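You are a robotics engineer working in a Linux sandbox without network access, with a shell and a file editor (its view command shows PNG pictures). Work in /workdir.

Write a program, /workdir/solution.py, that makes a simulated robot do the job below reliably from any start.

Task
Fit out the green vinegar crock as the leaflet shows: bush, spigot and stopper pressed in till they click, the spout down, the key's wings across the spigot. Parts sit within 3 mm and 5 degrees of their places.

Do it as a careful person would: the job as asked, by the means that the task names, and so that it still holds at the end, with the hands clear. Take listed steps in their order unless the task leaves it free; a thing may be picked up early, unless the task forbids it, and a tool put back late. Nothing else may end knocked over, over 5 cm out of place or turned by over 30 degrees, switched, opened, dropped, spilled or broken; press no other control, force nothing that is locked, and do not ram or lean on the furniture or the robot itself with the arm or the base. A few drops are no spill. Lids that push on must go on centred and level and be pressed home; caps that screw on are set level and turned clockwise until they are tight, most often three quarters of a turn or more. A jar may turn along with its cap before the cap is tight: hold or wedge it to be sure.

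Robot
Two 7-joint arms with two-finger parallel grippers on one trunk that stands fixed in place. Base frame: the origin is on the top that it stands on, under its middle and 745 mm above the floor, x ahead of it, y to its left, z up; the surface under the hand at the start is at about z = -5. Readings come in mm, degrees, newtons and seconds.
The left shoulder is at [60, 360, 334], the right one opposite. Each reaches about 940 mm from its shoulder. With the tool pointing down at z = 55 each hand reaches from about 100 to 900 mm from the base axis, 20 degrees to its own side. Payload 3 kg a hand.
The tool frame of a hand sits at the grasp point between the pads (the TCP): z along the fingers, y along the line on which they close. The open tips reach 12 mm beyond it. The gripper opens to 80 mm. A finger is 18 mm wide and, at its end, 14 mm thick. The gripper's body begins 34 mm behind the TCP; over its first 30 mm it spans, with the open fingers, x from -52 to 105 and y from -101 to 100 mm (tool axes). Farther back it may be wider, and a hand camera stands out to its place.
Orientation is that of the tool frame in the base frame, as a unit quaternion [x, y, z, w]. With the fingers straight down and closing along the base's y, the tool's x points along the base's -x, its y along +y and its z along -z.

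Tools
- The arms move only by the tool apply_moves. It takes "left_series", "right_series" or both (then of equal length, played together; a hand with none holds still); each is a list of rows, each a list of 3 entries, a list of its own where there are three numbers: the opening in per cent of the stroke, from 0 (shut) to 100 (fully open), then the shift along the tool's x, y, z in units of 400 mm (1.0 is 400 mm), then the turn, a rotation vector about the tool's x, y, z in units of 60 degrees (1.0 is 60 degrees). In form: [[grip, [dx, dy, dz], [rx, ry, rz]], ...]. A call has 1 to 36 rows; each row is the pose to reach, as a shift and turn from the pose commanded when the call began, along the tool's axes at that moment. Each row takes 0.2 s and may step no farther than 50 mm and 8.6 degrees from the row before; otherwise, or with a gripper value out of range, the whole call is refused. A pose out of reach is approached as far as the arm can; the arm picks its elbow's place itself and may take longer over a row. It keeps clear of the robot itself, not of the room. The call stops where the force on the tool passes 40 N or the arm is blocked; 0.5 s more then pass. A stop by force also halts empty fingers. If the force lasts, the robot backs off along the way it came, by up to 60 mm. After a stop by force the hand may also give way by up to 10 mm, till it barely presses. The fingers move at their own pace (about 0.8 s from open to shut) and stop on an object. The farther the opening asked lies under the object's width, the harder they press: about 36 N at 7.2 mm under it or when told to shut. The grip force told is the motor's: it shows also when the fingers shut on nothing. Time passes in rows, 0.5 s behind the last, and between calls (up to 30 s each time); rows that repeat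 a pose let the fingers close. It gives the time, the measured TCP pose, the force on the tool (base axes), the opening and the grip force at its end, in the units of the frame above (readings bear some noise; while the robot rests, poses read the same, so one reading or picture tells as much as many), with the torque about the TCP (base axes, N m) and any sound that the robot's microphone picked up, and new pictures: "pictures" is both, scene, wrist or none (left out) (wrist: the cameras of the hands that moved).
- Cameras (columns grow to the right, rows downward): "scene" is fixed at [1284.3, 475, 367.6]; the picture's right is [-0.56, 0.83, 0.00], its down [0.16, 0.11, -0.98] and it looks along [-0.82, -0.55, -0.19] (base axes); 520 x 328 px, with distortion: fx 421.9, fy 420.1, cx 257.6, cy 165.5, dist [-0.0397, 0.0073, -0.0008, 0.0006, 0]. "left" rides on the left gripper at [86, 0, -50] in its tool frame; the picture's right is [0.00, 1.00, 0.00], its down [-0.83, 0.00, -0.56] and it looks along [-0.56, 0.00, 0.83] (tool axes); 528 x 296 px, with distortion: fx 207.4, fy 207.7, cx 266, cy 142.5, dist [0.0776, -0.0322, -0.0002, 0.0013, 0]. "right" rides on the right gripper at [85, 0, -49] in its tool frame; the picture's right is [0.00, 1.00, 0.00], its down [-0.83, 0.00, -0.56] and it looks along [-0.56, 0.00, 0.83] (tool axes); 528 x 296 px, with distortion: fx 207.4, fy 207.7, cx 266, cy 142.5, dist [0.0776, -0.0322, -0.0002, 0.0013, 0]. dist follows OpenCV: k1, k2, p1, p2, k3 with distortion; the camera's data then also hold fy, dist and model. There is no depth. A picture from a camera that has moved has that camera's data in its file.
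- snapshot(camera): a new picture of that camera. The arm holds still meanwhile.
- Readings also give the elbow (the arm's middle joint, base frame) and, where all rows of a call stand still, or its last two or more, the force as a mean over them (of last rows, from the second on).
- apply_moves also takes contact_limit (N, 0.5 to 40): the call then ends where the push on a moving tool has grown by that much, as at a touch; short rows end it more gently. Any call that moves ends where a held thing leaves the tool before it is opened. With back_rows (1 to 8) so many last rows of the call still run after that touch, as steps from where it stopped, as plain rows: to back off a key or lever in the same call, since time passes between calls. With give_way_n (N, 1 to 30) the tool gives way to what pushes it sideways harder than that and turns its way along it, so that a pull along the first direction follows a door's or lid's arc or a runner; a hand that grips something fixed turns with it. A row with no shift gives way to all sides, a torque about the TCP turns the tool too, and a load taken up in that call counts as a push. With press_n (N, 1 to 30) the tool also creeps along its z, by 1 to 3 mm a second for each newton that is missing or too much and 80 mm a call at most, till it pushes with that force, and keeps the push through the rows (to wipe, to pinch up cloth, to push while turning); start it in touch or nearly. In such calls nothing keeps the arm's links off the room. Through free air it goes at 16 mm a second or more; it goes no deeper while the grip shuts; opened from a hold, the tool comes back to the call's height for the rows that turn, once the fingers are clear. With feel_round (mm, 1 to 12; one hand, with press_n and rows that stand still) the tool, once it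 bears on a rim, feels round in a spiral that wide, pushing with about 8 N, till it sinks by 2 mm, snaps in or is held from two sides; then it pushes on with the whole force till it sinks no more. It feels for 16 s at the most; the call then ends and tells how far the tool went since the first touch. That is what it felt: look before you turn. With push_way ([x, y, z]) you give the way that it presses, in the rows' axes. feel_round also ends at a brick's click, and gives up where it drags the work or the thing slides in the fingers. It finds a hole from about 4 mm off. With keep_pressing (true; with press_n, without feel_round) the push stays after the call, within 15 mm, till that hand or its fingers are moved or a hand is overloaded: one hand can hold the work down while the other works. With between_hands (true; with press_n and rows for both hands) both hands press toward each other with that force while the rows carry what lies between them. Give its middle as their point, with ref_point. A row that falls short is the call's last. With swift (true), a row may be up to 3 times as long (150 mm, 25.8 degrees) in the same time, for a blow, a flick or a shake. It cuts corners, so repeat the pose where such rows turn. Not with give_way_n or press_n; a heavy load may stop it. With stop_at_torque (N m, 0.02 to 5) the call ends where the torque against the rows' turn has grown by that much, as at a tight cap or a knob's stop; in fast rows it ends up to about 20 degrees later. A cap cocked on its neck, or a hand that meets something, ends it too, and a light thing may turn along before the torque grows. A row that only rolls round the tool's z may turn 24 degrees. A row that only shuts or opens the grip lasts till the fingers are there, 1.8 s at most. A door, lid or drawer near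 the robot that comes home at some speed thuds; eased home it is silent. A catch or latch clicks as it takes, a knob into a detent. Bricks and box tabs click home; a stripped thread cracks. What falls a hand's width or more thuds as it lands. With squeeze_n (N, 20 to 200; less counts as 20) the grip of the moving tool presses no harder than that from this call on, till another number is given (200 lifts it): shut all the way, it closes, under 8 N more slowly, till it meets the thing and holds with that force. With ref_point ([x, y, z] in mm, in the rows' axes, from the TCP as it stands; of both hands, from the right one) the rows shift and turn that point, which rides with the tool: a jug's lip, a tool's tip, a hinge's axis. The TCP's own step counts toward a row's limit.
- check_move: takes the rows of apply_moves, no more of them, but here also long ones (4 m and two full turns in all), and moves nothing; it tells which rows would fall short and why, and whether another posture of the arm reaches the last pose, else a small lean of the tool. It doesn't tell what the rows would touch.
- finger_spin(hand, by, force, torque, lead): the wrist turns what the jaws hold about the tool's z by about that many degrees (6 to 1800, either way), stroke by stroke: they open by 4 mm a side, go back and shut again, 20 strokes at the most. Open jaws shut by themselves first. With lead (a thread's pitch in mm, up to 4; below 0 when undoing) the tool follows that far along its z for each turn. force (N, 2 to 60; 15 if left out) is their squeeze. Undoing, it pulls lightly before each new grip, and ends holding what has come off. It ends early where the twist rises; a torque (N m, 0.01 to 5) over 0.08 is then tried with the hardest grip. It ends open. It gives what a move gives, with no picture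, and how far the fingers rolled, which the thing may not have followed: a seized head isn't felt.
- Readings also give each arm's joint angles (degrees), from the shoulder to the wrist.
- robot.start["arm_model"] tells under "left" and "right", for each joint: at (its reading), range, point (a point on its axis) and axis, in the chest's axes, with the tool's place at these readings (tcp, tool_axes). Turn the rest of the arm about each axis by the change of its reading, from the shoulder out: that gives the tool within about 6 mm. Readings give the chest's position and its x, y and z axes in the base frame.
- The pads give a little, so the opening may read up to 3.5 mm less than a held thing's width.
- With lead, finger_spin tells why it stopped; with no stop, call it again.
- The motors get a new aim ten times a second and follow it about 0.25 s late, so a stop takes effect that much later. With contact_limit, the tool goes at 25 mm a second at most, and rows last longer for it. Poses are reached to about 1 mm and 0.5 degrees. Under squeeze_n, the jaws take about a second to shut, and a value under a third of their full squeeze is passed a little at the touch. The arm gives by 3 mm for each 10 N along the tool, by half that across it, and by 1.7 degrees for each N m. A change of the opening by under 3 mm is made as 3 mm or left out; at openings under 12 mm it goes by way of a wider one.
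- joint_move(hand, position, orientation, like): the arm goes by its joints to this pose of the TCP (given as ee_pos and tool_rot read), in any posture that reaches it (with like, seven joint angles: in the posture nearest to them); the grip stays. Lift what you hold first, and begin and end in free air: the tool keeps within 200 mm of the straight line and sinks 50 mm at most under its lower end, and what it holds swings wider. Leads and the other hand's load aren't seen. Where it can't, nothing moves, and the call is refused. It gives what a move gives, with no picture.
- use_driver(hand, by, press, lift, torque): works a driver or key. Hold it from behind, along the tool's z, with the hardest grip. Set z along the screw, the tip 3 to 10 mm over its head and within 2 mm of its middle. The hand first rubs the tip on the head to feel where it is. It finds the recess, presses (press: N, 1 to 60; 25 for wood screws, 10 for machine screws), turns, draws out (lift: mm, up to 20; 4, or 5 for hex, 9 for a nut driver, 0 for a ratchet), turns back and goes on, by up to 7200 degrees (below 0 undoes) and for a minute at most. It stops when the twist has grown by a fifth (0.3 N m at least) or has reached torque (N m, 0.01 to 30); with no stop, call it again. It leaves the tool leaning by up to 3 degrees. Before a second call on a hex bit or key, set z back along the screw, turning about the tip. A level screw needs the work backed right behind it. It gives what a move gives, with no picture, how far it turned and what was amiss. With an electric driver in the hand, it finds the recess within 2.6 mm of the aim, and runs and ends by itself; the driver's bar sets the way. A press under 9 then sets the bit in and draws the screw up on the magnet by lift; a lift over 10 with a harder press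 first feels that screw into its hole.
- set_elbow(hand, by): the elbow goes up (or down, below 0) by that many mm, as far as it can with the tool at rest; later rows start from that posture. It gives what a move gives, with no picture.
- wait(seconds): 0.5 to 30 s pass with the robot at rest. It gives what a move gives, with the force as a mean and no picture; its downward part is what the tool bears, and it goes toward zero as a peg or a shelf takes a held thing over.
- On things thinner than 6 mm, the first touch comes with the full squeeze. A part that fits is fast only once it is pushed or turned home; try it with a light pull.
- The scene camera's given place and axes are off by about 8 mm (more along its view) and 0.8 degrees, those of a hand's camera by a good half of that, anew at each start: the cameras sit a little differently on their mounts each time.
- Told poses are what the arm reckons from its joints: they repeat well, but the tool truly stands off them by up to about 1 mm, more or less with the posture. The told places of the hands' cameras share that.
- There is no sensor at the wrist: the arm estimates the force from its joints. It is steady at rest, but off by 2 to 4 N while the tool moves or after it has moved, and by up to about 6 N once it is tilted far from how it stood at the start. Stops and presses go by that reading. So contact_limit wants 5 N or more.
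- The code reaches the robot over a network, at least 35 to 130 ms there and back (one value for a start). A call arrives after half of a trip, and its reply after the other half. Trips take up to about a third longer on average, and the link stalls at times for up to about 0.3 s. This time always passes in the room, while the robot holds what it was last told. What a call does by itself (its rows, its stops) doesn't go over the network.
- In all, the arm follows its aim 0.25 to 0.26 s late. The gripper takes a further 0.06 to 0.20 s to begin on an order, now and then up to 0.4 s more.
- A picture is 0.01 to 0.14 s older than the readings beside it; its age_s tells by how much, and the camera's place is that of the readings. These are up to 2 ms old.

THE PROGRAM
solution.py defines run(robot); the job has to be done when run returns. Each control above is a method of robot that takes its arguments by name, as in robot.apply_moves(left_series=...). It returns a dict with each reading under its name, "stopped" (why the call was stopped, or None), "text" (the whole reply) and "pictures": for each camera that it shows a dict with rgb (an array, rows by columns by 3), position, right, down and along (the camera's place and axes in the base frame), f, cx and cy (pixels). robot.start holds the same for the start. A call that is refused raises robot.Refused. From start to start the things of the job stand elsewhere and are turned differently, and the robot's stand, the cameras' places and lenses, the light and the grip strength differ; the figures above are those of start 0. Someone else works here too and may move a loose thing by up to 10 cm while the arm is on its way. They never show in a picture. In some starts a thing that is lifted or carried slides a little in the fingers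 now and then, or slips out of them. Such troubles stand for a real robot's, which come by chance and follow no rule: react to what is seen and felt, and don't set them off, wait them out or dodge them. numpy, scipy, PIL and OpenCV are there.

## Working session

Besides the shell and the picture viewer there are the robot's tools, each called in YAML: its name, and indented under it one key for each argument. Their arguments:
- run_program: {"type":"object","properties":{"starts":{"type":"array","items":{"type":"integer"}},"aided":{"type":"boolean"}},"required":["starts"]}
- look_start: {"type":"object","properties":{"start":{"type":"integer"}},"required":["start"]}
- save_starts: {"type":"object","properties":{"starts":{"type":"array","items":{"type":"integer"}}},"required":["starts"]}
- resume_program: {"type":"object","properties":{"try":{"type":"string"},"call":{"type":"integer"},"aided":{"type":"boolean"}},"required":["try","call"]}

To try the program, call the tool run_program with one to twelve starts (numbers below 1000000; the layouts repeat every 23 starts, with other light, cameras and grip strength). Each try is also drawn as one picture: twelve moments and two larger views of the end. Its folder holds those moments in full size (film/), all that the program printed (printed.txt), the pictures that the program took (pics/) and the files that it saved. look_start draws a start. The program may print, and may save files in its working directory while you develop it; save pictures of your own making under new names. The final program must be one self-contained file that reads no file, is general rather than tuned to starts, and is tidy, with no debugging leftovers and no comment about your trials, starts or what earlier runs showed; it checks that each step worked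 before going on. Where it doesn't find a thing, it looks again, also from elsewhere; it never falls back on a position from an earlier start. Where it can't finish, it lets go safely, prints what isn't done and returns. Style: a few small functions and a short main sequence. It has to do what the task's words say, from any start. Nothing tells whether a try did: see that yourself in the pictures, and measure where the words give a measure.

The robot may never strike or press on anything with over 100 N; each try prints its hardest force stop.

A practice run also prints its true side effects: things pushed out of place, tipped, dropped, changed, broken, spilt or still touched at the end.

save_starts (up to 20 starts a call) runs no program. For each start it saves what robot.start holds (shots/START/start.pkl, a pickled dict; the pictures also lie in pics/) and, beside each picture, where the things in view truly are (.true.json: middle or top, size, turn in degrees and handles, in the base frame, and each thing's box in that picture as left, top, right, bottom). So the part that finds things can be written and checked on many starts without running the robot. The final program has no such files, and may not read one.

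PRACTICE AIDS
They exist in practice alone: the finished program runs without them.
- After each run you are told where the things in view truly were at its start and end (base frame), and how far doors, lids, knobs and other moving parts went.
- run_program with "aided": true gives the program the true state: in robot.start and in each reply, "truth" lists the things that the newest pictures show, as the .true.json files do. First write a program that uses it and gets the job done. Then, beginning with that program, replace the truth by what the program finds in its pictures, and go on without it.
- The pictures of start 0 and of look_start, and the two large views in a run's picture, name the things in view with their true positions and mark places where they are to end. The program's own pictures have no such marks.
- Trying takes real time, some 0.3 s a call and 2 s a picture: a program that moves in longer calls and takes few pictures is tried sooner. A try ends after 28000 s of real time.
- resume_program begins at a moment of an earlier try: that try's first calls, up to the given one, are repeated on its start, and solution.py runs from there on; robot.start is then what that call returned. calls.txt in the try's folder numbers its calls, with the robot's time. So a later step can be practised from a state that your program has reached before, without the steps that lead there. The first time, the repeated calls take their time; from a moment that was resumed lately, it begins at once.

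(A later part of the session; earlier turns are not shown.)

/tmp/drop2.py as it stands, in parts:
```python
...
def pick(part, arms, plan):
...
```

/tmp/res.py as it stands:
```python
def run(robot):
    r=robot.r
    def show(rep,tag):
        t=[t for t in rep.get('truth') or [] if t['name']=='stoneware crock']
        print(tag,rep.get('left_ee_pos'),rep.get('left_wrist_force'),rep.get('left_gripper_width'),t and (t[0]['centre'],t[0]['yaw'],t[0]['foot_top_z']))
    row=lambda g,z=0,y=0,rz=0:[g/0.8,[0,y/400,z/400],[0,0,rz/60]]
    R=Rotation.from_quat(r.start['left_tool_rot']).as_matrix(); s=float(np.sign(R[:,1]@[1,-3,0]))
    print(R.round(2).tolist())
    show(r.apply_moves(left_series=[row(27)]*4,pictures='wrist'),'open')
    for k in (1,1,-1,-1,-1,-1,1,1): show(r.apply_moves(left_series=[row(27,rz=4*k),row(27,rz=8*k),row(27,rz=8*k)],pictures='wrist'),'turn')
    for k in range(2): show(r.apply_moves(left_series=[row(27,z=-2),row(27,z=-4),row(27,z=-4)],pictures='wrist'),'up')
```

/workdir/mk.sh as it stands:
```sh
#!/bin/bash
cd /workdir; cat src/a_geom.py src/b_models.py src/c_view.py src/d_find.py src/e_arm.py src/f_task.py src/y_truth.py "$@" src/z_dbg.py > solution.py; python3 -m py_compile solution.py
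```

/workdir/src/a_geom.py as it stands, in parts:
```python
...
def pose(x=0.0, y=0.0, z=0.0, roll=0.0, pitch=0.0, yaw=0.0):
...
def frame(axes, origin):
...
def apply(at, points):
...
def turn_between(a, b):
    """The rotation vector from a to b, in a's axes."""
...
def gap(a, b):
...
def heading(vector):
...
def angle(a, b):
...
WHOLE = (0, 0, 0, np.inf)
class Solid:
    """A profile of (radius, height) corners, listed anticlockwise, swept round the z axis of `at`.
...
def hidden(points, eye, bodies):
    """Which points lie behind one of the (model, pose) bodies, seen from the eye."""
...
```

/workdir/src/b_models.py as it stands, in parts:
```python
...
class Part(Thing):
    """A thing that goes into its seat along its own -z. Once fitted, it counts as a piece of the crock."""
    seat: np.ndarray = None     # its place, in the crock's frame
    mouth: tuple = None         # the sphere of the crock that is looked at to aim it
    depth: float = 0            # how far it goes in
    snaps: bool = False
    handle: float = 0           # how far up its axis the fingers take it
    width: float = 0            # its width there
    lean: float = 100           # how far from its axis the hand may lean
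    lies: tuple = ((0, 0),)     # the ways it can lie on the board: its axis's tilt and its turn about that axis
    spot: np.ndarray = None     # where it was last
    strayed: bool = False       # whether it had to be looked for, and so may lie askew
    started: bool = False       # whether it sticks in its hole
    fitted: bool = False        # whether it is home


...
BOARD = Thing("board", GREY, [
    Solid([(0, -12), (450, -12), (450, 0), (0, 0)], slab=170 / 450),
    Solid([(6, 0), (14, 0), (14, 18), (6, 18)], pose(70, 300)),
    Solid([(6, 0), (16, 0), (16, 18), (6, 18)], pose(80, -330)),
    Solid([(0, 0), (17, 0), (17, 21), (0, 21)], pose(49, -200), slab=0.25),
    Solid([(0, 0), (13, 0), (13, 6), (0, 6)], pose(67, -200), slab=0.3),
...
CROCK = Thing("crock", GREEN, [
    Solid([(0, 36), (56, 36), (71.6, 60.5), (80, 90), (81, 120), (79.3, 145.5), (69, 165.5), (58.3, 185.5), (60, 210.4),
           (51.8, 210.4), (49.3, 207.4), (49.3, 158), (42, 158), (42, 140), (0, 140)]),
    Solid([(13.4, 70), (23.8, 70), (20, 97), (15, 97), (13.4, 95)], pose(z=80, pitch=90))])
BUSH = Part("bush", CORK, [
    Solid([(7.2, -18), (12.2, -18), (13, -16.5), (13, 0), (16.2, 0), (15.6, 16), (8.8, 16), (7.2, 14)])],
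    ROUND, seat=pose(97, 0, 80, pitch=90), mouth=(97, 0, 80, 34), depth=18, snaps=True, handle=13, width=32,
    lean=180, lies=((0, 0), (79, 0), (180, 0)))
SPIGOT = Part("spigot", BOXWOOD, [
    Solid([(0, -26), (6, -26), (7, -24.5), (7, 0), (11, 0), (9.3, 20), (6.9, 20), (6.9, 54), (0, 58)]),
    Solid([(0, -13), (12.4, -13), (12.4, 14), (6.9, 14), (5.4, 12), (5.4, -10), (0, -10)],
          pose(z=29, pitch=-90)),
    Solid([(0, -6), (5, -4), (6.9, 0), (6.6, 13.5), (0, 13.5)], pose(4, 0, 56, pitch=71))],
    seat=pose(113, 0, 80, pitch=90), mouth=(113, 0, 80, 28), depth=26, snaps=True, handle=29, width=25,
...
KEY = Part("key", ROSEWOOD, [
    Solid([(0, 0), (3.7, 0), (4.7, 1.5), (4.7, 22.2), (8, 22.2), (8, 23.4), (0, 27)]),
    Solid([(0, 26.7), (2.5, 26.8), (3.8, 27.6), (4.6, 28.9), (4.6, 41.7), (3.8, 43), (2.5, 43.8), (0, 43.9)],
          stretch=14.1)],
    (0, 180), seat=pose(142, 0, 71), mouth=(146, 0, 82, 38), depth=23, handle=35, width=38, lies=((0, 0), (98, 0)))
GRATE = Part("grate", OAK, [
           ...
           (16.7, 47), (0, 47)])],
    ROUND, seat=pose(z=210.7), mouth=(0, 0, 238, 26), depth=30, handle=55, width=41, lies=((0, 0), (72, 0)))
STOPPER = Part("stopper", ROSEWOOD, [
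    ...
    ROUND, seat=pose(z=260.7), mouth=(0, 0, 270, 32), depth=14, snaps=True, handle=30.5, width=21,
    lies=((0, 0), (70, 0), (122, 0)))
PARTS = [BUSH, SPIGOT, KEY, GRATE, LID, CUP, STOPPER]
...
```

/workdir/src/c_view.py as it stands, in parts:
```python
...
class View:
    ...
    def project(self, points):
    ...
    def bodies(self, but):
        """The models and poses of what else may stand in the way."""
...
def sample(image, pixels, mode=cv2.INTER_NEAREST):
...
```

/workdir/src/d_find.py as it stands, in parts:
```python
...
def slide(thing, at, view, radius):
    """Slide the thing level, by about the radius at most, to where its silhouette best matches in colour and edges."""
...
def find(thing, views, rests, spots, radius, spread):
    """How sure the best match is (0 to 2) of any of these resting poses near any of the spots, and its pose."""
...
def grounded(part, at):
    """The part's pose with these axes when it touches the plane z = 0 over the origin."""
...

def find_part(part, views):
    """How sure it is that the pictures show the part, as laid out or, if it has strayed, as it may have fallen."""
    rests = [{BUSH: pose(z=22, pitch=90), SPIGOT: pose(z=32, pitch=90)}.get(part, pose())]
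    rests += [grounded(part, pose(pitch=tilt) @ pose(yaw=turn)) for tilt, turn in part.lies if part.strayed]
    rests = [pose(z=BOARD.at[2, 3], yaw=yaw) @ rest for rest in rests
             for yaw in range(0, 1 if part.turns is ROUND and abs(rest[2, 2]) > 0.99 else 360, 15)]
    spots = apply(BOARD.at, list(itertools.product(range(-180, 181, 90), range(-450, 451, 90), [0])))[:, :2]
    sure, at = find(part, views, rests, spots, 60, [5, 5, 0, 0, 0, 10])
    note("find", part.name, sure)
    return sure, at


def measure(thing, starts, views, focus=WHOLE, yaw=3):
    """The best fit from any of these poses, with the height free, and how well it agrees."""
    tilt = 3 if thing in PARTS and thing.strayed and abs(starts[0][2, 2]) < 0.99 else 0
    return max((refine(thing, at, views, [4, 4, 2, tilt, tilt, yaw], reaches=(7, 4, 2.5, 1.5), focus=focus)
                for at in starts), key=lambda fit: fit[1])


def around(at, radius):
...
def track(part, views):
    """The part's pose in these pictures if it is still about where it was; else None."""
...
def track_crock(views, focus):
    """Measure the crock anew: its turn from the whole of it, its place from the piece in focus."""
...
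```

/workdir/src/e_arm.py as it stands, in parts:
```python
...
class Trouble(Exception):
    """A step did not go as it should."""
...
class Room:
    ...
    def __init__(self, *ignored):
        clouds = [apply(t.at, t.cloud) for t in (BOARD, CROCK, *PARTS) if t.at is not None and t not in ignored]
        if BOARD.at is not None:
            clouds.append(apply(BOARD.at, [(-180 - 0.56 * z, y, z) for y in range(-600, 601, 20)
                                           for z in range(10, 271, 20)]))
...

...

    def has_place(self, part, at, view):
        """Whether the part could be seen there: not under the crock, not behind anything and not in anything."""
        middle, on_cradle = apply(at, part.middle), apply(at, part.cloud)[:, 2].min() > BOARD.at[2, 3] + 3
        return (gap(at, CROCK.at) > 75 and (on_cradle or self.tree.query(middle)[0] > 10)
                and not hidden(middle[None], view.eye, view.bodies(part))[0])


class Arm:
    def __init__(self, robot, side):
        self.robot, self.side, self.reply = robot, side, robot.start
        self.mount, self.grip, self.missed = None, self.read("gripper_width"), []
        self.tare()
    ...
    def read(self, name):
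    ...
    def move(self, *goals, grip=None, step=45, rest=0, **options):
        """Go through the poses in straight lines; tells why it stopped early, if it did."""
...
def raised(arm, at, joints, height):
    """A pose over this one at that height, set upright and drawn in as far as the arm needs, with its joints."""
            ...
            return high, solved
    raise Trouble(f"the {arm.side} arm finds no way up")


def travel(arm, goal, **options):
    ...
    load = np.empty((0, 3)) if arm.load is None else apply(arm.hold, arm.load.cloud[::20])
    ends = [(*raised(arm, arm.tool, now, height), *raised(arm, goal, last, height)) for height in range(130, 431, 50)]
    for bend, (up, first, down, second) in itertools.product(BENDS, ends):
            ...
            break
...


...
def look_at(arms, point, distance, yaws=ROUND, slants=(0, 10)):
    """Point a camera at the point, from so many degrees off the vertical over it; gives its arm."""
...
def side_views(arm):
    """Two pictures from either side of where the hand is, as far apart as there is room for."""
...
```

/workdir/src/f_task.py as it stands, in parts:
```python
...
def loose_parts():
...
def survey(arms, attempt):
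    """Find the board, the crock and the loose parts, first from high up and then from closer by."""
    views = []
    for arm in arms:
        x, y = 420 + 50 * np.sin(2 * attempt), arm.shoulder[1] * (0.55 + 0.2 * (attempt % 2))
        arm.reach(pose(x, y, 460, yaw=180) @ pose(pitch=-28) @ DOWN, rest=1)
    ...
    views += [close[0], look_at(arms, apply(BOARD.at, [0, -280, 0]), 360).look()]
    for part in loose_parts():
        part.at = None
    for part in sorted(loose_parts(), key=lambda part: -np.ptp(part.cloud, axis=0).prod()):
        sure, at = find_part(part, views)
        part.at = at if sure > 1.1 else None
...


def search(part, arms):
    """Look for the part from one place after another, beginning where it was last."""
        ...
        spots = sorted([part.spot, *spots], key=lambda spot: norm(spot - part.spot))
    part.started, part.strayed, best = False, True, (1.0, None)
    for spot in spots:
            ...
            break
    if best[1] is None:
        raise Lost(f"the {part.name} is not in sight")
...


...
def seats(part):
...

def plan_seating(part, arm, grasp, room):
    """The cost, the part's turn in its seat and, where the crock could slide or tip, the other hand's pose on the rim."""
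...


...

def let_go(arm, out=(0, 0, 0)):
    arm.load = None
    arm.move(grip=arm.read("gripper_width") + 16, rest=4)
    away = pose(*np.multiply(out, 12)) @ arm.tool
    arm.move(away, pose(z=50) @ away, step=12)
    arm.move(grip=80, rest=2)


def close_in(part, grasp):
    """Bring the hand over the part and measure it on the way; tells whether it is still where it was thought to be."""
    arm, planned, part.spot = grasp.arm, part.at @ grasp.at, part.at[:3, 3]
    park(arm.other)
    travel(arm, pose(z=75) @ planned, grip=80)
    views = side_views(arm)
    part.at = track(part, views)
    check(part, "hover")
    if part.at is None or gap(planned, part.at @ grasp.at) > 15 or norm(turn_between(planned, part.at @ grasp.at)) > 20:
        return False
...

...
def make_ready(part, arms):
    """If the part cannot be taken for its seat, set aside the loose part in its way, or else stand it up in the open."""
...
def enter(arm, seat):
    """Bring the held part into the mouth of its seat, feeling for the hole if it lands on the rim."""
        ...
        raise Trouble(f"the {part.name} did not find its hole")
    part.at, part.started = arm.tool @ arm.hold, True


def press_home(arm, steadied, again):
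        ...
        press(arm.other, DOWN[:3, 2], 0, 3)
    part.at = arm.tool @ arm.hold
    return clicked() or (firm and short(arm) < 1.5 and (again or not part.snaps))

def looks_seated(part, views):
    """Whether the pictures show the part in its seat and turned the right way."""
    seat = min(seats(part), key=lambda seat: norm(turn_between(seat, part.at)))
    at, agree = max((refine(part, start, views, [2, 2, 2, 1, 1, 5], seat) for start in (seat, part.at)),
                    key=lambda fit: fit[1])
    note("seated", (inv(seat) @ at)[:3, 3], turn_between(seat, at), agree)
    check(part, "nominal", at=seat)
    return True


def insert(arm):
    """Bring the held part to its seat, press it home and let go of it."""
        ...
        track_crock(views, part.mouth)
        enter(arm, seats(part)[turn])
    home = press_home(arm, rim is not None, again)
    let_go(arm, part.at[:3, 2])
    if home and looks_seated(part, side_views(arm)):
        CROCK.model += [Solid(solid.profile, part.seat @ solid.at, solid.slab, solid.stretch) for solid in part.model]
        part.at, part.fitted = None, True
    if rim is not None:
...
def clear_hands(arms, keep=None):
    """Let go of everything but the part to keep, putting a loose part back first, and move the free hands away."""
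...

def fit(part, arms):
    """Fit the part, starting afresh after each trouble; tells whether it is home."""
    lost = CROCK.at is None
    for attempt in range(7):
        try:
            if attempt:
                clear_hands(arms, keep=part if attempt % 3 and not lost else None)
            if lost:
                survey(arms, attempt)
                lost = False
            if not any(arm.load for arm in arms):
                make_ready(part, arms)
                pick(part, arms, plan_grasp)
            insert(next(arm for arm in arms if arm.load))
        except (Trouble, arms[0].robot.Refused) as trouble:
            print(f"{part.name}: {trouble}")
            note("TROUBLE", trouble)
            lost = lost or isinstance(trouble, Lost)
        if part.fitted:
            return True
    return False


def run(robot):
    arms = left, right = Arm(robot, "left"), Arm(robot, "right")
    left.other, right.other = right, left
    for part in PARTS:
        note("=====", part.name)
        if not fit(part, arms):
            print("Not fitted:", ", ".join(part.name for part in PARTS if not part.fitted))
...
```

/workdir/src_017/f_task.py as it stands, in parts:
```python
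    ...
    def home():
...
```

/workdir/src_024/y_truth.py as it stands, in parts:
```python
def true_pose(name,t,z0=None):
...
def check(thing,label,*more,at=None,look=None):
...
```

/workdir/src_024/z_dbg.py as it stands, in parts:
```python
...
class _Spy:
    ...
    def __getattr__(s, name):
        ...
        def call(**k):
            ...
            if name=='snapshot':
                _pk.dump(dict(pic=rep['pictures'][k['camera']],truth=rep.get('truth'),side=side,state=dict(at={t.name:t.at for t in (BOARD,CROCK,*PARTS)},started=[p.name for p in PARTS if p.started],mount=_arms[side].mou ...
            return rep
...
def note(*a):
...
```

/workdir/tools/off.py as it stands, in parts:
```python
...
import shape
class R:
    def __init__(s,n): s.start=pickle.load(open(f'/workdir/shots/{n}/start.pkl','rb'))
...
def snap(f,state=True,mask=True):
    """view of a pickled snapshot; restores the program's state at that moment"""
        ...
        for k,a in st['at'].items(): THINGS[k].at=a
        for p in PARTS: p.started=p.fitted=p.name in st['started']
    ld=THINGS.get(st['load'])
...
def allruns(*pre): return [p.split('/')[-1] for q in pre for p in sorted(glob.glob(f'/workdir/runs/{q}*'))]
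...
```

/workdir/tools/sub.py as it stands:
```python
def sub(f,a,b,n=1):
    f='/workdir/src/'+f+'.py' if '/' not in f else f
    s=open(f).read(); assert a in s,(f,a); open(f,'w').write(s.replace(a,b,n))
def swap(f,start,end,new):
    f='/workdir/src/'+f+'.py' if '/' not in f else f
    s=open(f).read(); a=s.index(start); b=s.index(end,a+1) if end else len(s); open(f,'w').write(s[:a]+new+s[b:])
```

```bash
cd /workdir && python3 - <<'E'
exec(open('/workdir/tools/sub.py').read())
sub('/tmp/res.py',"rz=0:[g/0.8,[0,y/400,z/400],[0,0,rz/60]]","rz=0,rx=0,ry=0:[g/0.8,[0,y/400,z/400],[rx/60,ry/60,rz/60]]")
swap('/tmp/res.py',"    print(R.round",None,'''    show(r.apply_moves(left_series=[row(17)]*4,pictures='wrist'),'open')
    for k in (1,-1,-1,1): show(r.apply_moves(left_series=[row(17,ry=2*k),row(17,ry=4*k),row(17,ry=4*k)],pictures='wrist'),'ry')
    for k in (1,-1,-1,1): show(r.apply_moves(left_series=[row(17,rx=2*k),row(17,rx=4*k),row(17,rx=4*k)],pictures='wrist'),'rx')
    for k in range(5): show(r.apply_moves(left_series=[row(17,z=2)]*3,pictures='wrist'),'down')
    show(r.apply_moves(left_series=[row(27)]*4,pictures='wrist'),'open')
''')
E
./mk.sh /tmp/res.py; cat > /tmp/k11.py <<'E'
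exec(open('/workdir/tools/off.py').read())
for run in allruns('021','022','023','026'):
    L=open(f'/workdir/runs/{run}/log.txt').read().split('\n')
    for i,l in enumerate(L):
        if l.startswith('# CHECK rim'):
            try: v=snap(f'{run}:{L[i-1].split()[0]}')
            except Exception as e: continue
            m=re.search(r'w=([\d.]+/[\d.]+)',L[i+2]); c=true_pose('crock',v.truth['crock']); t=inv(c)@v.tool
            if m: print(round(heading(t[:3,3])%360),'lean',round(angle(t[:3,2],[0,0,-1])),m.group(1),end='; ')
E
python3 /tmp/k11.py
```

```text
89 lean 0 11.2/36.5; 88 lean 15 11.4/35.4; 120 lean 0 10.9/35.8; 91 lean 0 11.2/30.6; 271 lean 30 12.0/31.0; 270 lean 15 11.6/31.0; 89 lean 0 11.2/43.3; 59 lean 30 10.9/42.9; 179 lean 30 9.4/43.0; 91 lean 0 11.4/28.1; 120 lean 0 10.9/41.0; 241 lean 0 10.9/40.9; 121 lean 0 10.7/40.9; 88 lean 15 11.6/27.3; 88 lean 15 11.6/26.7; 273 lean 15 11.7/26.9; 91 lean 0 11.2/37.2; 302 lean 30 10.9/37.2; 119 lean 0 10.9/37.0; 90 lean 0 11.2/43.9; 60 lean 30 10.7/44.1; 
```

resume_program:
  try: "026_start13"
  call: 385
  aided: true

```text
start 13: the program ran to its end; ended at 1163 s after 15 calls; force stops 0; side effects: none; picture: runs/030_start13/film.png
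truly, at the start (base frame, mm): spigot key middle [710.0, 346.0, 32.0], turned 51.0 degrees; round wooden grate middle [521.0, -418.0, 36.0], turned -52.0 degrees; stoneware lid middle [503.0, 440.0, 30.0], turned 54.0 degrees; filling cup middle [307.0, -262.0, 42.0], turned 36.0 degrees; cork bush middle [539.0, -189.0, 32.0], turned 82.0 degrees; boxwood spigot middle [603.0, 216.0, 39.0], turned 82.0 degrees; knobbed stopper middle [388.0, 185.0, 28.0], turned -7.0 degrees; stoneware crock middle [450.0, 25.0, 115.0], turned 82.0 degrees; leaflet middle [252.0, 373.0, 131.0], turned 87.0 degrees; crock parts board middle [510.0, 17.0, 20.0], turned 82.0 degrees
truly, at the end (base frame, mm): spigot key middle [582.0, 2.0, 104.0], turned 80.0 degrees; round wooden grate middle [521.0, -418.0, 36.0], turned -52.0 degrees; stoneware lid middle [503.0, 439.0, 30.0], turned 54.0 degrees; filling cup middle [307.0, -263.0, 42.0], turned 36.0 degrees; cork bush middle [537.0, 10.0, 90.0], turned 80.0 degrees; boxwood spigot middle [574.0, 3.0, 87.0], turned 80.0 degrees; knobbed stopper middle [388.0, 184.0, 28.0], turned -7.0 degrees; stoneware crock middle [450.0, 25.0, 115.0], turned 80.0 degrees; crock parts board middle [509.0, 17.0, 20.0], turned 82.0 degrees; leaflet middle [252.0, 373.0, 131.0], turned 87.0 degrees
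open [423.7, 78.3, 212.2] [1.8, -0.7, 0.9] 17.0 ([450.0, 25.0, 115.0], 80.0, [10.0, 220.0])
ry [422.3, 78.3, 211.8] [2.1, 0.2, 1.5] 17.0 ([450.0, 25.0, 115.0], 80.0, [10.0, 220.0])
ry [422.6, 79.4, 211.8] [2.9, 1.3, 0.3] 17.0 ([450.0, 25.0, 115.0], 80.0, [10.0, 220.0])
ry [422.8, 79.2, 211.8] [1.8, -0.4, 0.4] 17.0 ([450.0, 25.0, 115.0], 80.0, [10.0, 220.0])
ry [422.7, 78.7, 212.2] [0.9, 0.5, 0.5] 17.0 ([450.0, 25.0, 115.0], 80.0, [10.0, 220.0])
rx [423.6, 78.9, 212.1] [1.0, 1.4, 0.8] 17.0 ([450.0, 25.0, 115.0], 80.0, [10.0, 220.0])
rx [423.4, 79.1, 212.0] [0.8, 0.5, 0.3] 17.0 ([450.0, 25.0, 115.0], 80.0, [10.0, 220.0])
rx [423.1, 79.5, 211.9] [0.5, -0.4, -1.4] 17.0 ([450.0, 25.0, 115.0], 80.0, [10.0, 220.0])
rx [423.4, 79.0, 211.8] [1.0, 0.9, 1.1] 17.0 ([450.0, 25.0, 115.0], 80.0, [10.0, 220.0])
down [422.6, 78.7, 209.6] [0.8, -0.5, 1.4] 17.0 ([450.0, 25.0, 115.0], 80.0, [10.0, 220.0])
down [422.7, 78.6, 207.7] [0.4, 1.4, 0.1] 17.0 ([450.0, 25.0, 115.0], 80.0, [10.0, 220.0])
down [422.6, 78.6, 205.7] [-1.4, 0.4, 2.5] 17.0 ([450.0, 25.0, 115.0], 80.0, [10.0, 220.0])
down [422.7, 78.6, 203.8] [-1.0, 0.7, 2.0] 17.0 ([450.0, 25.0, 115.0], 80.0, [10.0, 220.0])
down [422.6, 78.6, 201.4] [0.1, 1.6, 1.7] 17.0 ([450.0, 25.0, 115.0], 80.0, [10.0, 220.0])
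open [422.6, 78.6, 201.4] [0.0, 1.7, 1.7] 26.9 ([450.0, 25.0, 115.0], 80.0, [10.0, 220.0])
```

```bash
cd /workdir && python3 - <<'E'
exec(open('/workdir/tools/sub.py').read())
swap('/tmp/res.py',"    show(r.apply_moves(left_series=[row(17)]*4",None,'''    for g in (27,0,17,27,0,18,0,27,0,15): show(r.apply_moves(left_series=[row(g)]*4,pictures='wrist',squeeze_n=60),g)
''')
E
./mk.sh /tmp/res.py
```

```text
(no output)
```

resume_program:
  try: "026_start13"
  call: 385
  aided: true

```text
start 13: the program ran to its end; ended at 1160 s after 10 calls; force stops 0; side effects: none; picture: runs/031_start13/film.png
truly, at the start (base frame, mm): spigot key middle [710.0, 346.0, 32.0], turned 51.0 degrees; round wooden grate middle [521.0, -418.0, 36.0], turned -52.0 degrees; stoneware lid middle [503.0, 440.0, 30.0], turned 54.0 degrees; filling cup middle [307.0, -262.0, 42.0], turned 36.0 degrees; cork bush middle [539.0, -189.0, 32.0], turned 82.0 degrees; boxwood spigot middle [603.0, 216.0, 39.0], turned 82.0 degrees; knobbed stopper middle [388.0, 185.0, 28.0], turned -7.0 degrees; stoneware crock middle [450.0, 25.0, 115.0], turned 82.0 degrees; leaflet middle [252.0, 373.0, 131.0], turned 87.0 degrees; crock parts board middle [510.0, 17.0, 20.0], turned 82.0 degrees
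truly, at the end (base frame, mm): spigot key middle [581.0, 2.0, 104.0], turned 80.0 degrees; round wooden grate middle [521.0, -418.0, 36.0], turned -52.0 degrees; stoneware lid middle [503.0, 439.0, 30.0], turned 54.0 degrees; filling cup middle [307.0, -263.0, 42.0], turned 36.0 degrees; cork bush middle [536.0, 10.0, 90.0], turned 80.0 degrees; boxwood spigot middle [573.0, 3.0, 87.0], turned 80.0 degrees; knobbed stopper middle [388.0, 184.0, 28.0], turned -7.0 degrees; stoneware crock middle [450.0, 26.0, 115.0], turned 80.0 degrees; crock parts board middle [509.0, 17.0, 20.0], turned 82.0 degrees; leaflet middle [252.0, 373.0, 131.0], turned 87.0 degrees
27 [424.8, 76.6, 212.2] [6.7, -5.6, -0.3] 25.8 ([449.0, 28.0, 117.0], 80.0, [9.0, 225.0])
0 [423.6, 78.6, 211.9] [2.5, 2.4, 0.1] 10.9 ([450.0, 26.0, 115.0], 80.0, [10.0, 220.0])
17 [423.6, 78.7, 211.9] [1.4, -0.1, -0.9] 17.0 ([450.0, 25.0, 115.0], 80.0, [10.0, 220.0])
27 [423.6, 78.7, 211.9] [1.4, -0.1, -0.9] 26.9 ([450.0, 25.0, 115.0], 80.0, [10.0, 220.0])
0 [423.6, 78.7, 211.8] [1.5, -0.3, -1.0] 10.9 ([450.0, 26.0, 115.0], 80.0, [10.0, 220.0])
18 [423.6, 78.7, 211.8] [1.3, 0.0, -0.9] 18.0 ([450.0, 26.0, 115.0], 80.0, [10.0, 220.0])
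0 [423.6, 78.7, 211.8] [1.3, 0.0, -0.9] 10.9 ([450.0, 26.0, 115.0], 80.0, [10.0, 220.0])
27 [423.6, 78.7, 211.7] [1.4, 0.0, -0.8] 26.9 ([450.0, 26.0, 115.0], 80.0, [10.0, 220.0])
0 [423.6, 78.7, 211.7] [1.3, -0.3, -0.9] 10.9 ([450.0, 26.0, 115.0], 80.0, [10.0, 220.0])
15 [423.6, 78.8, 211.6] [1.4, 0.0, -0.9] 15.0 ([450.0, 26.0, 115.0], 80.0, [10.0, 220.0])
```

```bash
cd /workdir && cat > /tmp/e6.py <<'E'
exec(open('/workdir/tools/sub.py').read())
swap('f_task','def let_go(','def close_in','''def let_go(arm, out=(0, 0, 0)):
    """Open the fingers and draw them off. A pad that has caught on the thing is freed by a second squeeze."""
    arm.load, shut = None, arm.read("gripper_width")
    wide = min(shut + 16, 80)
    arm.move(grip=wide, rest=4)
    for _ in range(3):
        if arm.read("gripper_width") < wide - 0.5:
            note("CAUGHT")
            arm.move(grip=shut - 7, rest=4)
            arm.move(grip=wide, rest=4)
    away = pose(*np.multiply(out, 12)) @ arm.tool
    arm.move(away, pose(z=50) @ away, step=12)
    arm.move(grip=80, rest=2)


''')
sub('e_arm','''    raise Trouble(f"the {arm.side} arm finds no way up")
''','''    return at, joints
''')
sub('e_arm','''    ends = [(*raised(''','''    if last is None:
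        arm.missed.append(goal)
        raise Trouble(f"the {arm.side} arm cannot reach that far")
    ends = [(*raised(''')
swap('e_arm','    def has_place(','class Arm','''    def has_place(self, part, at, view):
        """Whether the part could be there: not under the crock, not in anything else, and mostly in view."""
        cloud = apply(at, part.cloud[::11])
        on_cradle = cloud[:, 2].min() > BOARD.at[2, 3] + 3
        if gap(at, CROCK.at) < 75 or not (on_cradle or self.tree.query(cloud.mean(0))[0] > 10):
            return False
        return (sample(view.clear, view.project(cloud)[None]) & ~hidden(cloud, view.eye, view.bodies(part))).mean() > 0.7


''')
swap('d_find','def find_part(','def measure','''def find_part(part, views, middle, span):
    """How surely and where the pictures show the part near the middle, as laid out or as it may have fallen."""
    rests = [{BUSH: pose(z=22, pitch=90), SPIGOT: pose(z=32, pitch=90)}.get(part, pose())]
    rests += [grounded(part, pose(pitch=tilt) @ pose(yaw=turn)) for tilt, turn in part.lies if part.strayed]
    rests = [pose(z=BOARD.at[2, 3], yaw=yaw) @ rest for rest in rests
             for yaw in range(0, 360 // len(part.turns) - 14 if abs(rest[2, 2]) > 0.99 else 360, 15)]
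    shifts = [(x, y, 0) for x in range(-span[0], span[0] + 1, 90) for y in range(-span[1], span[1] + 1, 90)]
    sure, at = find(part, views, rests, apply(frame(BOARD.at[:3, :3], middle), shifts)[:, :2], 60, [5, 5, 0, 0, 0, 10])
    note("find", part.name, sure)
    return sure, at


''')
sub('b_models','lies: tuple = ((0, 0),)     # the ways it can lie on the board:','lies: tuple = ()            # the ways it can lie once fallen:')
sub('b_models','lies=((0, 0), (98, 0)))','lies=((98, 0),))'); sub('b_models','lies=((0, 0), (72, 0)))','lies=((72, 0),))'); sub('b_models','lies=((0, 0), (70, 0)','lies=((70, 0)')
sub('f_task','sure, at = find_part(part, views)','sure, at = find_part(part, views, BOARD.at[:3, 3], (180, 450))')
swap('f_task','    part.started, part.strayed, best =','    if best[1] is None','''    part.started, part.strayed, best = False, True, (0.95, None)
    for spot in spots:
        views = side_views(look_at(arms, spot, 260, slants=(0, 10, 25)))
        if (at := find_part(part, views[:1], spot, (135, 135))[1]) is not None:
            at, agree = measure(part, around(at, 3), views)
            best = max(best, (agree + min(slide(part, at, view, 0)[0] for view in views), at), key=lambda b: b[0])
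            note("stereo", agree, best[0])
        if best[0] > 1.2:
            break
''')
sub('f_task','''    part.at = track(part, views)
    check(part, "hover")
''','''    if (at := track(part, views)) is None and part.started:
        track_crock(views, WHOLE)
    part.at = at
    check(part, "hover")
''')
sub('f_task','''    views = []
    for arm in arms:
        x, y =''','''    views = []
    for arm in arms:
        x, y =''')
sub('f_task','''    for part in loose_parts():
        part.at = None
''','''    for part in PARTS:
        part.at = CROCK.at @ part.sticks if part.started else None
''')
sub('b_models','''    started: bool = False       # whether it sticks in its hole
    fitted: bool = False        # whether it is home
''','''    sticks: np.ndarray = None   # its pose in the crock's frame while it is part way in
    fitted: bool = False        # whether it is home

    @property
    def started(self):
        return self.sticks is not None
''')
sub('f_task','part.started, part.strayed, best = False, True,','part.sticks, part.strayed, best = None, True,')
sub('f_task','''    part.at, part.started = arm.tool @ arm.hold, True
''','''    part.at, part.sticks = arm.tool @ arm.hold, inv(CROCK.at) @ arm.tool @ arm.hold
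''')
sub('f_task','''    part.at = arm.tool @ arm.hold
    return clicked''','''    part.at, part.sticks = arm.tool @ arm.hold, inv(CROCK.at) @ arm.tool @ arm.hold
    return clicked''')
sub('f_task','part.at, part.fitted = None, True','part.at, part.sticks, part.fitted = None, None, True')
sub('f_task','''    check(part, "nominal", at=seat)
    return True
''','''    check(part, "nominal", at=seat)
    return agree > 0.35 and (part.snaps or ((inv(seat) @ at)[2, 3] < 3 and abs(turn_between(seat, at)[2]) * (part is KEY) < 4))
''')
sub('f_task','''        enter(arm, seats(part)[turn])
''','''        enter(arm, seats(part)[turn])
    elif part is KEY:
        arm.move(frame(nearest_seat(part)[:3, :3], part.at[:3, 3]) @ inv(arm.hold), rest=1)
''')
sub('f_task','''    seat = min(seats(part), key=lambda seat: norm(turn_between(seat, part.at)))
''','''    seat = nearest_seat(part)
''')
sub('f_task','''def plan_seating(''','''def nearest_seat(part):
    return min(seats(part), key=lambda seat: norm(turn_between(seat, part.at)))


def plan_seating(''')
swap('f_task','def fit(','def run(','''def fit(part, arms):
    """Fit the part, starting afresh after each trouble unless it keeps coming back; tells whether the part is home."""
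    lost, troubles = CROCK.at is None, []
    for attempt in range(10):
        try:
            if attempt:
                clear_hands(arms, keep=part if attempt % 3 and not lost else None)
            if lost:
                survey(arms, attempt)
                lost = False
            if not any(arm.load for arm in arms):
                make_ready(part, arms)
                pick(part, arms, plan_grasp)
            insert(next(arm for arm in arms if arm.load))
        except (Trouble, arms[0].robot.Refused) as trouble:
            print(f"{part.name}: {trouble}")
            note("TROUBLE", trouble)
            lost = lost or isinstance(trouble, Lost)
            troubles.append(str(trouble))
        if part.fitted or any(troubles.count(trouble) > 3 for trouble in troubles):
            break
    return part.fitted


''')
sub('/workdir/tools/off.py',"for p in PARTS: p.started=p.fitted=p.name in st['started']","""CROCK.model=_BASE+[Solid(s.profile,q.seat@s.at,s.slab,s.stretch) for q in PARTS if q.name in st.get('fitted',()) for s in q.model]
        for p in PARTS: p.fitted=p.name in st.get('fitted',()); p.sticks=inv(CROCK.at)@p.at if p.name in st['started'] and p.at is not None else None""")
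sub('/workdir/tools/off.py',"class R:","_BASE=list(CROCK.model)\nclass R:")
sub('z_dbg',"started=[p.name for p in PARTS if p.started]","started=[p.name for p in PARTS if p.started],fitted=[p.name for p in PARTS if p.fitted]")
E
python3 /tmp/e6.py && ./mk.sh && cp -r src src_032
```

```text
(no output)
```

```bash
cd /workdir && python3 - <<'E'
exec(open('/workdir/tools/sub.py').read())
sub('d_find','len(part.turns) - 14','len(part.turns)')
sub('e_arm','range(-600, 601, 20)','range(-20, 601, 20)')
E
./mk.sh && rm -rf src_032 && cp -r src src_032
```

```text
(no output)
```

run_program:
  starts: [25,27,29,30,31,34,38,39,40,42]
  aided: true

```text
start 25: the program ran to its end; ended at 868 s after 456 calls; force stops 0; side effects: none; picture: runs/032_start25/film.png
truly, at the start (base frame, mm): spigot key middle [703.0, 221.0, 30.0], turned 36.0 degrees; round wooden grate middle [298.0, -404.0, 34.0], turned 151.0 degrees; stoneware lid middle [580.0, 283.0, 28.0], turned -126.0 degrees; filling cup middle [568.0, -386.0, 40.0], turned 22.0 degrees; cork bush middle [527.0, -267.0, 31.0], turned 78.0 degrees; boxwood spigot middle [620.0, 132.0, 37.0], turned 78.0 degrees; knobbed stopper middle [410.0, 133.0, 27.0], turned -89.0 degrees; stoneware crock middle [453.0, -47.0, 113.0], turned 78.0 degrees; crock parts board middle [512.0, -60.0, 19.0], turned 78.0 degrees
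truly, at the end (base frame, mm): spigot key middle [583.0, -75.0, 102.0], turned -102.0 degrees; stoneware lid middle [444.0, -45.0, 229.0], turned 71.0 degrees; filling cup middle [444.0, -45.0, 251.0], turned -82.0 degrees; cork bush middle [538.0, -66.0, 88.0], turned 77.0 degrees; boxwood spigot middle [575.0, -74.0, 85.0], turned 78.0 degrees; knobbed stopper middle [444.0, -45.0, 288.0], turned 18.0 degrees
grate: the right arm cannot reach that far

start 27: the program ran to its end; ended at 951 s after 525 calls; force stops 0; side effects: none; picture: runs/032_start27/film.png
truly, at the start (base frame, mm): spigot key middle [558.0, 337.0, 30.0], turned -153.0 degrees; round wooden grate middle [136.0, -98.0, 34.0], turned 59.0 degrees; stoneware lid middle [684.0, 281.0, 28.0], turned -135.0 degrees; filling cup middle [210.0, -184.0, 40.0], turned -34.0 degrees; cork bush middle [333.0, -154.0, 30.0], turned 42.0 degrees; boxwood spigot middle [644.0, 113.0, 36.0], turned 42.0 degrees; knobbed stopper middle [452.0, 223.0, 26.0], turned -116.0 degrees; stoneware crock middle [403.0, 67.0, 113.0], turned 42.0 degrees; leaflet middle [392.0, 465.0, 128.0], turned 38.0 degrees; crock parts board middle [443.0, 22.0, 18.0], turned 42.0 degrees
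truly, at the end (base frame, mm): spigot key middle [490.0, -29.0, 101.0], turned -138.0 degrees; stoneware lid middle [396.0, 77.0, 229.0], turned 147.0 degrees; filling cup middle [396.0, 77.0, 251.0], turned -96.0 degrees; cork bush middle [459.0, 5.0, 87.0], turned 42.0 degrees; boxwood spigot middle [484.0, -23.0, 84.0], turned 42.0 degrees; knobbed stopper middle [396.0, 77.0, 287.0], turned -75.0 degrees; leaflet middle [392.0, 465.0, 128.0], turned 38.0 degrees
truly, parts that move: brown carton left bottom flap turns from 90 (shut) to 0 (open) degrees: 0 at the start, 0 to 0 on the way, 0 at the end; brown carton front bottom flap turns from 90 (shut) to 0 (open) degrees: 0 at the start, 0 to 0 on the way, 0 at the end; brown carton back bottom flap turns from 90 (shut) to 0 (open) degrees: 0 at the start, 0 to 0 on the way, 0 at the end; brown carton right bottom flap turns from 90 (shut) to 0 (open) degrees: -0 at the start, -0 to -0 on the way, -0 at the end
lid: the lid slipped out of the fingers

start 29: the program ran to its end; ended at 685 s after 360 calls; force stops 0; side effects: none; picture: runs/032_start29/film.png
truly, at the start (base frame, mm): spigot key middle [607.0, 220.0, 31.0], turned -122.0 degrees; round wooden grate middle [304.0, -288.0, 35.0], turned 173.0 degrees; stoneware lid middle [674.0, 372.0, 29.0], turned -166.0 degrees; filling cup middle [113.0, -44.0, 41.0], turned -90.0 degrees; cork bush middle [332.0, -139.0, 31.0], turned 44.0 degrees; boxwood spigot middle [632.0, 139.0, 37.0], turned 44.0 degrees; knobbed stopper middle [516.0, 260.0, 27.0], turned -153.0 degrees; leaflet middle [396.0, 476.0, 129.0], turned 47.0 degrees; stoneware crock middle [393.0, 84.0, 114.0], turned 44.0 degrees; crock parts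 board middle [435.0, 41.0, 19.0], turned 44.0 degrees
truly, at the end (base frame, mm): spigot key middle [487.0, -9.0, 102.0], turned 46.0 degrees; stoneware lid middle [384.0, 91.0, 230.0], turned 151.0 degrees; filling cup middle [384.0, 92.0, 252.0], turned -134.0 degrees; cork bush middle [455.0, 23.0, 89.0], turned 46.0 degrees; boxwood spigot middle [482.0, -3.0, 85.0], turned 46.0 degrees; knobbed stopper middle [384.0, 92.0, 288.0], turned 132.0 degrees; leaflet middle [396.0, 476.0, 129.0], turned 47.0 degrees
truly, parts that move: brown carton left bottom flap turns from 90 (shut) to 0 (open) degrees: 0 at the start, 0 to 0 on the way, 0 at the end; brown carton front bottom flap turns from 90 (shut) to 0 (open) degrees: 0 at the start, 0 to 0 on the way, 0 at the end; brown carton back bottom flap turns from 90 (shut) to 0 (open) degrees: 0 at the start, 0 to 0 on the way, 0 at the end
grate: the right arm cannot reach that far
grate: the right arm cannot reach that far

start 30: the program ran to its end; ended at 1037 s after 563 calls; force stops 0; side effects: none; picture: runs/032_start30/film.png
truly, at the start (base frame, mm): spigot key middle [790.0, 246.0, 33.0], turned 175.0 degrees; round wooden grate middle [291.0, -349.0, 37.0], turned 26.0 degrees; stoneware lid middle [653.0, 318.0, 31.0], turned 150.0 degrees; filling cup middle [225.0, -100.0, 43.0], turned -56.0 degrees; cork bush middle [394.0, -166.0, 33.0], turned 56.0 degrees; boxwood spigot middle [633.0, 167.0, 40.0], turned 56.0 degrees; knobbed stopper middle [496.0, 269.0, 30.0], turned 13.0 degrees; leaflet middle [342.0, 426.0, 132.0], turned 53.0 degrees; stoneware crock middle [410.0, 65.0, 116.0], turned 56.0 degrees; crock parts board middle [460.0, 31.0, 22.0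], turned 56.0 degrees
truly, at the end (base frame, mm): spigot key middle [519.0, -10.0, 105.0], turned 56.0 degrees; stoneware lid middle [402.0, 72.0, 232.0], turned 145.0 degrees; filling cup middle [402.0, 71.0, 254.0], turned 60.0 degrees; cork bush middle [481.0, 16.0, 91.0], turned 55.0 degrees; boxwood spigot middle [512.0, -5.0, 88.0], turned 55.0 degrees; knobbed stopper middle [402.0, 71.0, 291.0], turned -26.0 degrees; leaflet middle [342.0, 426.0, 132.0], turned 53.0 degrees
truly, parts that move: brown carton left bottom flap turns from 90 (shut) to 0 (open) degrees: 0 at the start, 0 to 0 on the way, 0 at the end; brown carton front bottom flap turns from 90 (shut) to 0 (open) degrees: 0 at the start, 0 to 0 on the way, 0 at the end; brown carton back bottom flap turns from 90 (shut) to 0 (open) degrees: 0 at the start, 0 to 0 on the way, 0 at the end; brown carton right bottom flap turns from 90 (shut) to 0 (open) degrees: -0 at the start, -0 to -0 on the way, -0 at the end
grate: the right arm cannot reach that far

start 31: the program ran to its end; ended at 751 s after 421 calls; force stops 0; side effects: none; picture: runs/032_start31/film.png
truly, at the start (base frame, mm): spigot key middle [658.0, 201.0, 30.0], turned -10.0 degrees; round wooden grate middle [135.0, -122.0, 34.0], turned -179.0 degrees; stoneware lid middle [605.0, 376.0, 28.0], turned -49.0 degrees; filling cup middle [223.0, -256.0, 40.0], turned 56.0 degrees; cork bush middle [330.0, -170.0, 30.0], turned 47.0 degrees; boxwood spigot middle [617.0, 124.0, 37.0], turned 47.0 degrees; knobbed stopper middle [425.0, 235.0, 27.0], turned 19.0 degrees; leaflet middle [428.0, 476.0, 129.0], turned 46.0 degrees; stoneware crock middle [381.0, 56.0, 113.0], turned 47.0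 degrees; crock parts board middle [425.0, 15.0, 19.0], turned 47.0 degrees
truly, at the end (base frame, mm): spigot key middle [478.0, -36.0, 102.0], turned -131.0 degrees; stoneware lid middle [375.0, 65.0, 229.0], turned -115.0 degrees; filling cup middle [375.0, 65.0, 251.0], turned -61.0 degrees; cork bush middle [445.0, -4.0, 88.0], turned 45.0 degrees; boxwood spigot middle [472.0, -31.0, 85.0], turned 45.0 degrees; knobbed stopper middle [375.0, 65.0, 288.0], turned -24.0 degrees; leaflet middle [428.0, 476.0, 129.0], turned 46.0 degrees
truly, parts that move: brown carton left bottom flap turns from 90 (shut) to 0 (open) degrees: 0 at the start, 0 to 0 on the way, 0 at the end; brown carton front bottom flap turns from 90 (shut) to 0 (open) degrees: 0 at the start, 0 to 0 on the way, 0 at the end; brown carton back bottom flap turns from 90 (shut) to 0 (open) degrees: 0 at the start, 0 to 0 on the way, 0 at the end

start 34: the program ran to its end; ended at 775 s after 423 calls; force stops 0; side effects: none; picture: runs/032_start34/film.png
truly, at the start (base frame, mm): spigot key middle [753.0, 121.0, 30.0], turned -146.0 degrees; round wooden grate middle [157.0, -192.0, 34.0], turned 124.0 degrees; stoneware lid middle [621.0, 311.0, 28.0], turned -124.0 degrees; filling cup middle [314.0, -225.0, 40.0], turned 156.0 degrees; cork bush middle [364.0, -174.0, 30.0], turned 45.0 degrees; boxwood spigot middle [660.0, 109.0, 36.0], turned 45.0 degrees; knobbed stopper middle [534.0, 227.0, 26.0], turned 85.0 degrees; leaflet middle [448.0, 423.0, 128.0], turned 46.0 degrees; stoneware crock middle [422.0, 50.0, 113.0], turned 45.0 degrees; crock parts board middle [465.0, 7.0, 18.0], turned 45.0 degrees
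truly, at the end (base frame, mm): spigot key middle [516.0, -42.0, 102.0], turned 46.0 degrees; stoneware lid middle [413.0, 58.0, 229.0], turned -138.0 degrees; filling cup middle [413.0, 59.0, 251.0], turned 172.0 degrees; cork bush middle [483.0, -10.0, 88.0], turned 46.0 degrees; boxwood spigot middle [510.0, -37.0, 84.0], turned 46.0 degrees; knobbed stopper middle [413.0, 59.0, 287.0], turned 41.0 degrees; leaflet middle [448.0, 423.0, 128.0], turned 46.0 degrees

start 38: the program ran to its end; ended at 374 s after 187 calls; force stops 0; side effects: none; picture: runs/032_start38/film.png
truly, at the start (base frame, mm): spigot key middle [736.0, 192.0, 32.0], turned 24.0 degrees; round wooden grate middle [320.0, -291.0, 36.0], turned -14.0 degrees; stoneware lid middle [516.0, 349.0, 30.0], turned -140.0 degrees; filling cup middle [443.0, -422.0, 42.0], turned -10.0 degrees; cork bush middle [510.0, -253.0, 32.0], turned 76.0 degrees; boxwood spigot middle [621.0, 142.0, 39.0], turned 75.0 degrees; knobbed stopper middle [430.0, 189.0, 29.0], turned -167.0 degrees; stoneware crock middle [446.0, -30.0, 115.0], turned 75.0 degrees; crock parts board middle [505.0, -45.0, 21.0], turned 75.0 degrees; leaflet middle [250.0, 264.0, 131.0], turned 73.0 degrees
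truly, at the end (base frame, mm): spigot key middle [575.0, -69.0, 104.0], turned -107.0 degrees; round wooden grate middle [320.0, -292.0, 36.0], turned -14.0 degrees; stoneware lid middle [515.0, 349.0, 30.0], turned -140.0 degrees; filling cup middle [443.0, -423.0, 42.0], turned -10.0 degrees; cork bush middle [531.0, -56.0, 90.0], turned 73.0 degrees; boxwood spigot middle [567.0, -67.0, 87.0], turned 73.0 degrees; knobbed stopper middle [430.0, 189.0, 29.0], turned -167.0 degrees
grate: the right arm cannot reach that far
grate: the right arm cannot reach that far
grate: the right arm cannot reach that far
grate: the right arm cannot reach that far
Not fitted: grate, lid, cup, stopper

start 39: the program ran to its end; ended at 759 s after 426 calls; force stops 0; side effects: none; picture: runs/032_start39/film.png
truly, at the start (base frame, mm): spigot key middle [619.0, 412.0, 30.0], turned 129.0 degrees; round wooden grate middle [58.0, -114.0, 34.0], turned -129.0 degrees; stoneware lid middle [700.0, 323.0, 28.0], turned -109.0 degrees; filling cup middle [241.0, -210.0, 40.0], turned -118.0 degrees; cork bush middle [319.0, -136.0, 31.0], turned 52.0 degrees; boxwood spigot middle [578.0, 181.0, 37.0], turned 52.0 degrees; knobbed stopper middle [424.0, 280.0, 27.0], turned 12.0 degrees; stoneware crock middle [349.0, 94.0, 113.0], turned 52.0 degrees; leaflet middle [364.0, 516.0, 129.0], turned 52.0 degrees; crock parts board middle [396.0, 56.0, 19.0], turned 52.0 degrees
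truly, at the end (base frame, mm): stoneware lid middle [340.0, 100.0, 229.0], turned -118.0 degrees; filling cup middle [340.0, 101.0, 251.0], turned 115.0 degrees; knobbed stopper middle [340.0, 101.0, 288.0], turned -55.0 degrees; leaflet middle [364.0, 516.0, 129.0], turned 52.0 degrees
grate: the right arm cannot reach that far

start 40: the program ran to its end; ended at 748 s after 411 calls; force stops 0; side effects: none; picture: runs/032_start40/film.png
truly, at the start (base frame, mm): spigot key middle [609.0, 131.0, 31.0], turned -134.0 degrees; round wooden grate middle [427.0, -481.0, 35.0], turned 126.0 degrees; stoneware lid middle [437.0, 204.0, 29.0], turned -128.0 degrees; filling cup middle [381.0, -619.0, 41.0], turned -56.0 degrees; cork bush middle [541.0, -417.0, 31.0], turned 87.0 degrees; boxwood spigot middle [576.0, -8.0, 38.0], turned 86.0 degrees; knobbed stopper middle [402.0, 2.0, 28.0], turned -20.0 degrees; stoneware crock middle [436.0, -210.0, 114.0], turned 86.0 degrees; crock parts board middle [497.0, -214.0, 20.0], turned 86.0 degrees
truly, at the end (base frame, mm): spigot key middle [569.0, -217.0, 103.0], turned 88.0 degrees; stoneware lid middle [425.0, -211.0, 230.0], turned 139.0 degrees; filling cup middle [425.0, -211.0, 252.0], turned -13.0 degrees; cork bush middle [524.0, -215.0, 89.0], turned 87.0 degrees; boxwood spigot middle [561.0, -217.0, 86.0], turned 87.0 degrees; knobbed stopper middle [425.0, -211.0, 289.0], turned -82.0 degrees

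start 42: the program ran to its end; ended at 709 s after 357 calls; force stops 0; side effects: none; picture: runs/032_start42/film.png
truly, at the start (base frame, mm): spigot key middle [671.0, 126.0, 28.0], turned -138.0 degrees; round wooden grate middle [106.0, -225.0, 32.0], turned -48.0 degrees; stoneware lid middle [681.0, 248.0, 26.0], turned 40.0 degrees; filling cup middle [199.0, -264.0, 38.0], turned 178.0 degrees; cork bush middle [338.0, -185.0, 28.0], turned 41.0 degrees; boxwood spigot middle [653.0, 79.0, 35.0], turned 41.0 degrees; knobbed stopper middle [482.0, 149.0, 24.0], turned -101.0 degrees; leaflet middle [384.0, 425.0, 126.0], turned 34.0 degrees; stoneware crock middle [411.0, 35.0, 111.0], turned 41.0 degrees; crock parts board middle [451.0, -10.0, 16.0], turned 41.0 degrees
truly, at the end (base frame, mm): spigot key middle [502.0, -59.0, 100.0], turned -136.0 degrees; round wooden grate middle [107.0, -225.0, 32.0], turned -48.0 degrees; stoneware lid middle [682.0, 248.0, 26.0], turned 40.0 degrees; filling cup middle [199.0, -263.0, 38.0], turned 178.0 degrees; cork bush middle [470.0, -26.0, 86.0], turned 44.0 degrees; boxwood spigot middle [496.0, -54.0, 82.0], turned 44.0 degrees; knobbed stopper middle [482.0, 149.0, 24.0], turned -101.0 degrees; leaflet middle [384.0, 425.0, 126.0], turned 34.0 degrees
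truly, parts that move: brown carton left bottom flap turns from 90 (shut) to 0 (open) degrees: 0 at the start, 0 to 0 on the way, 0 at the end; brown carton front bottom flap turns from 90 (shut) to 0 (open) degrees: 0 at the start, 0 to 0 on the way, 0 at the end; brown carton back bottom flap turns from 90 (shut) to 0 (open) degrees: 0 at the start, 0 to 0 on the way, 0 at the end; brown carton right bottom flap turns from 90 (shut) to 0 (open) degrees: -0 at the start, -0 to -0 on the way, -0 at the end
grate: the left hand fell short
grate: the left hand fell short
grate: the left hand fell short
grate: the left hand fell short
Not fitted: grate, lid, cup, stopper
```

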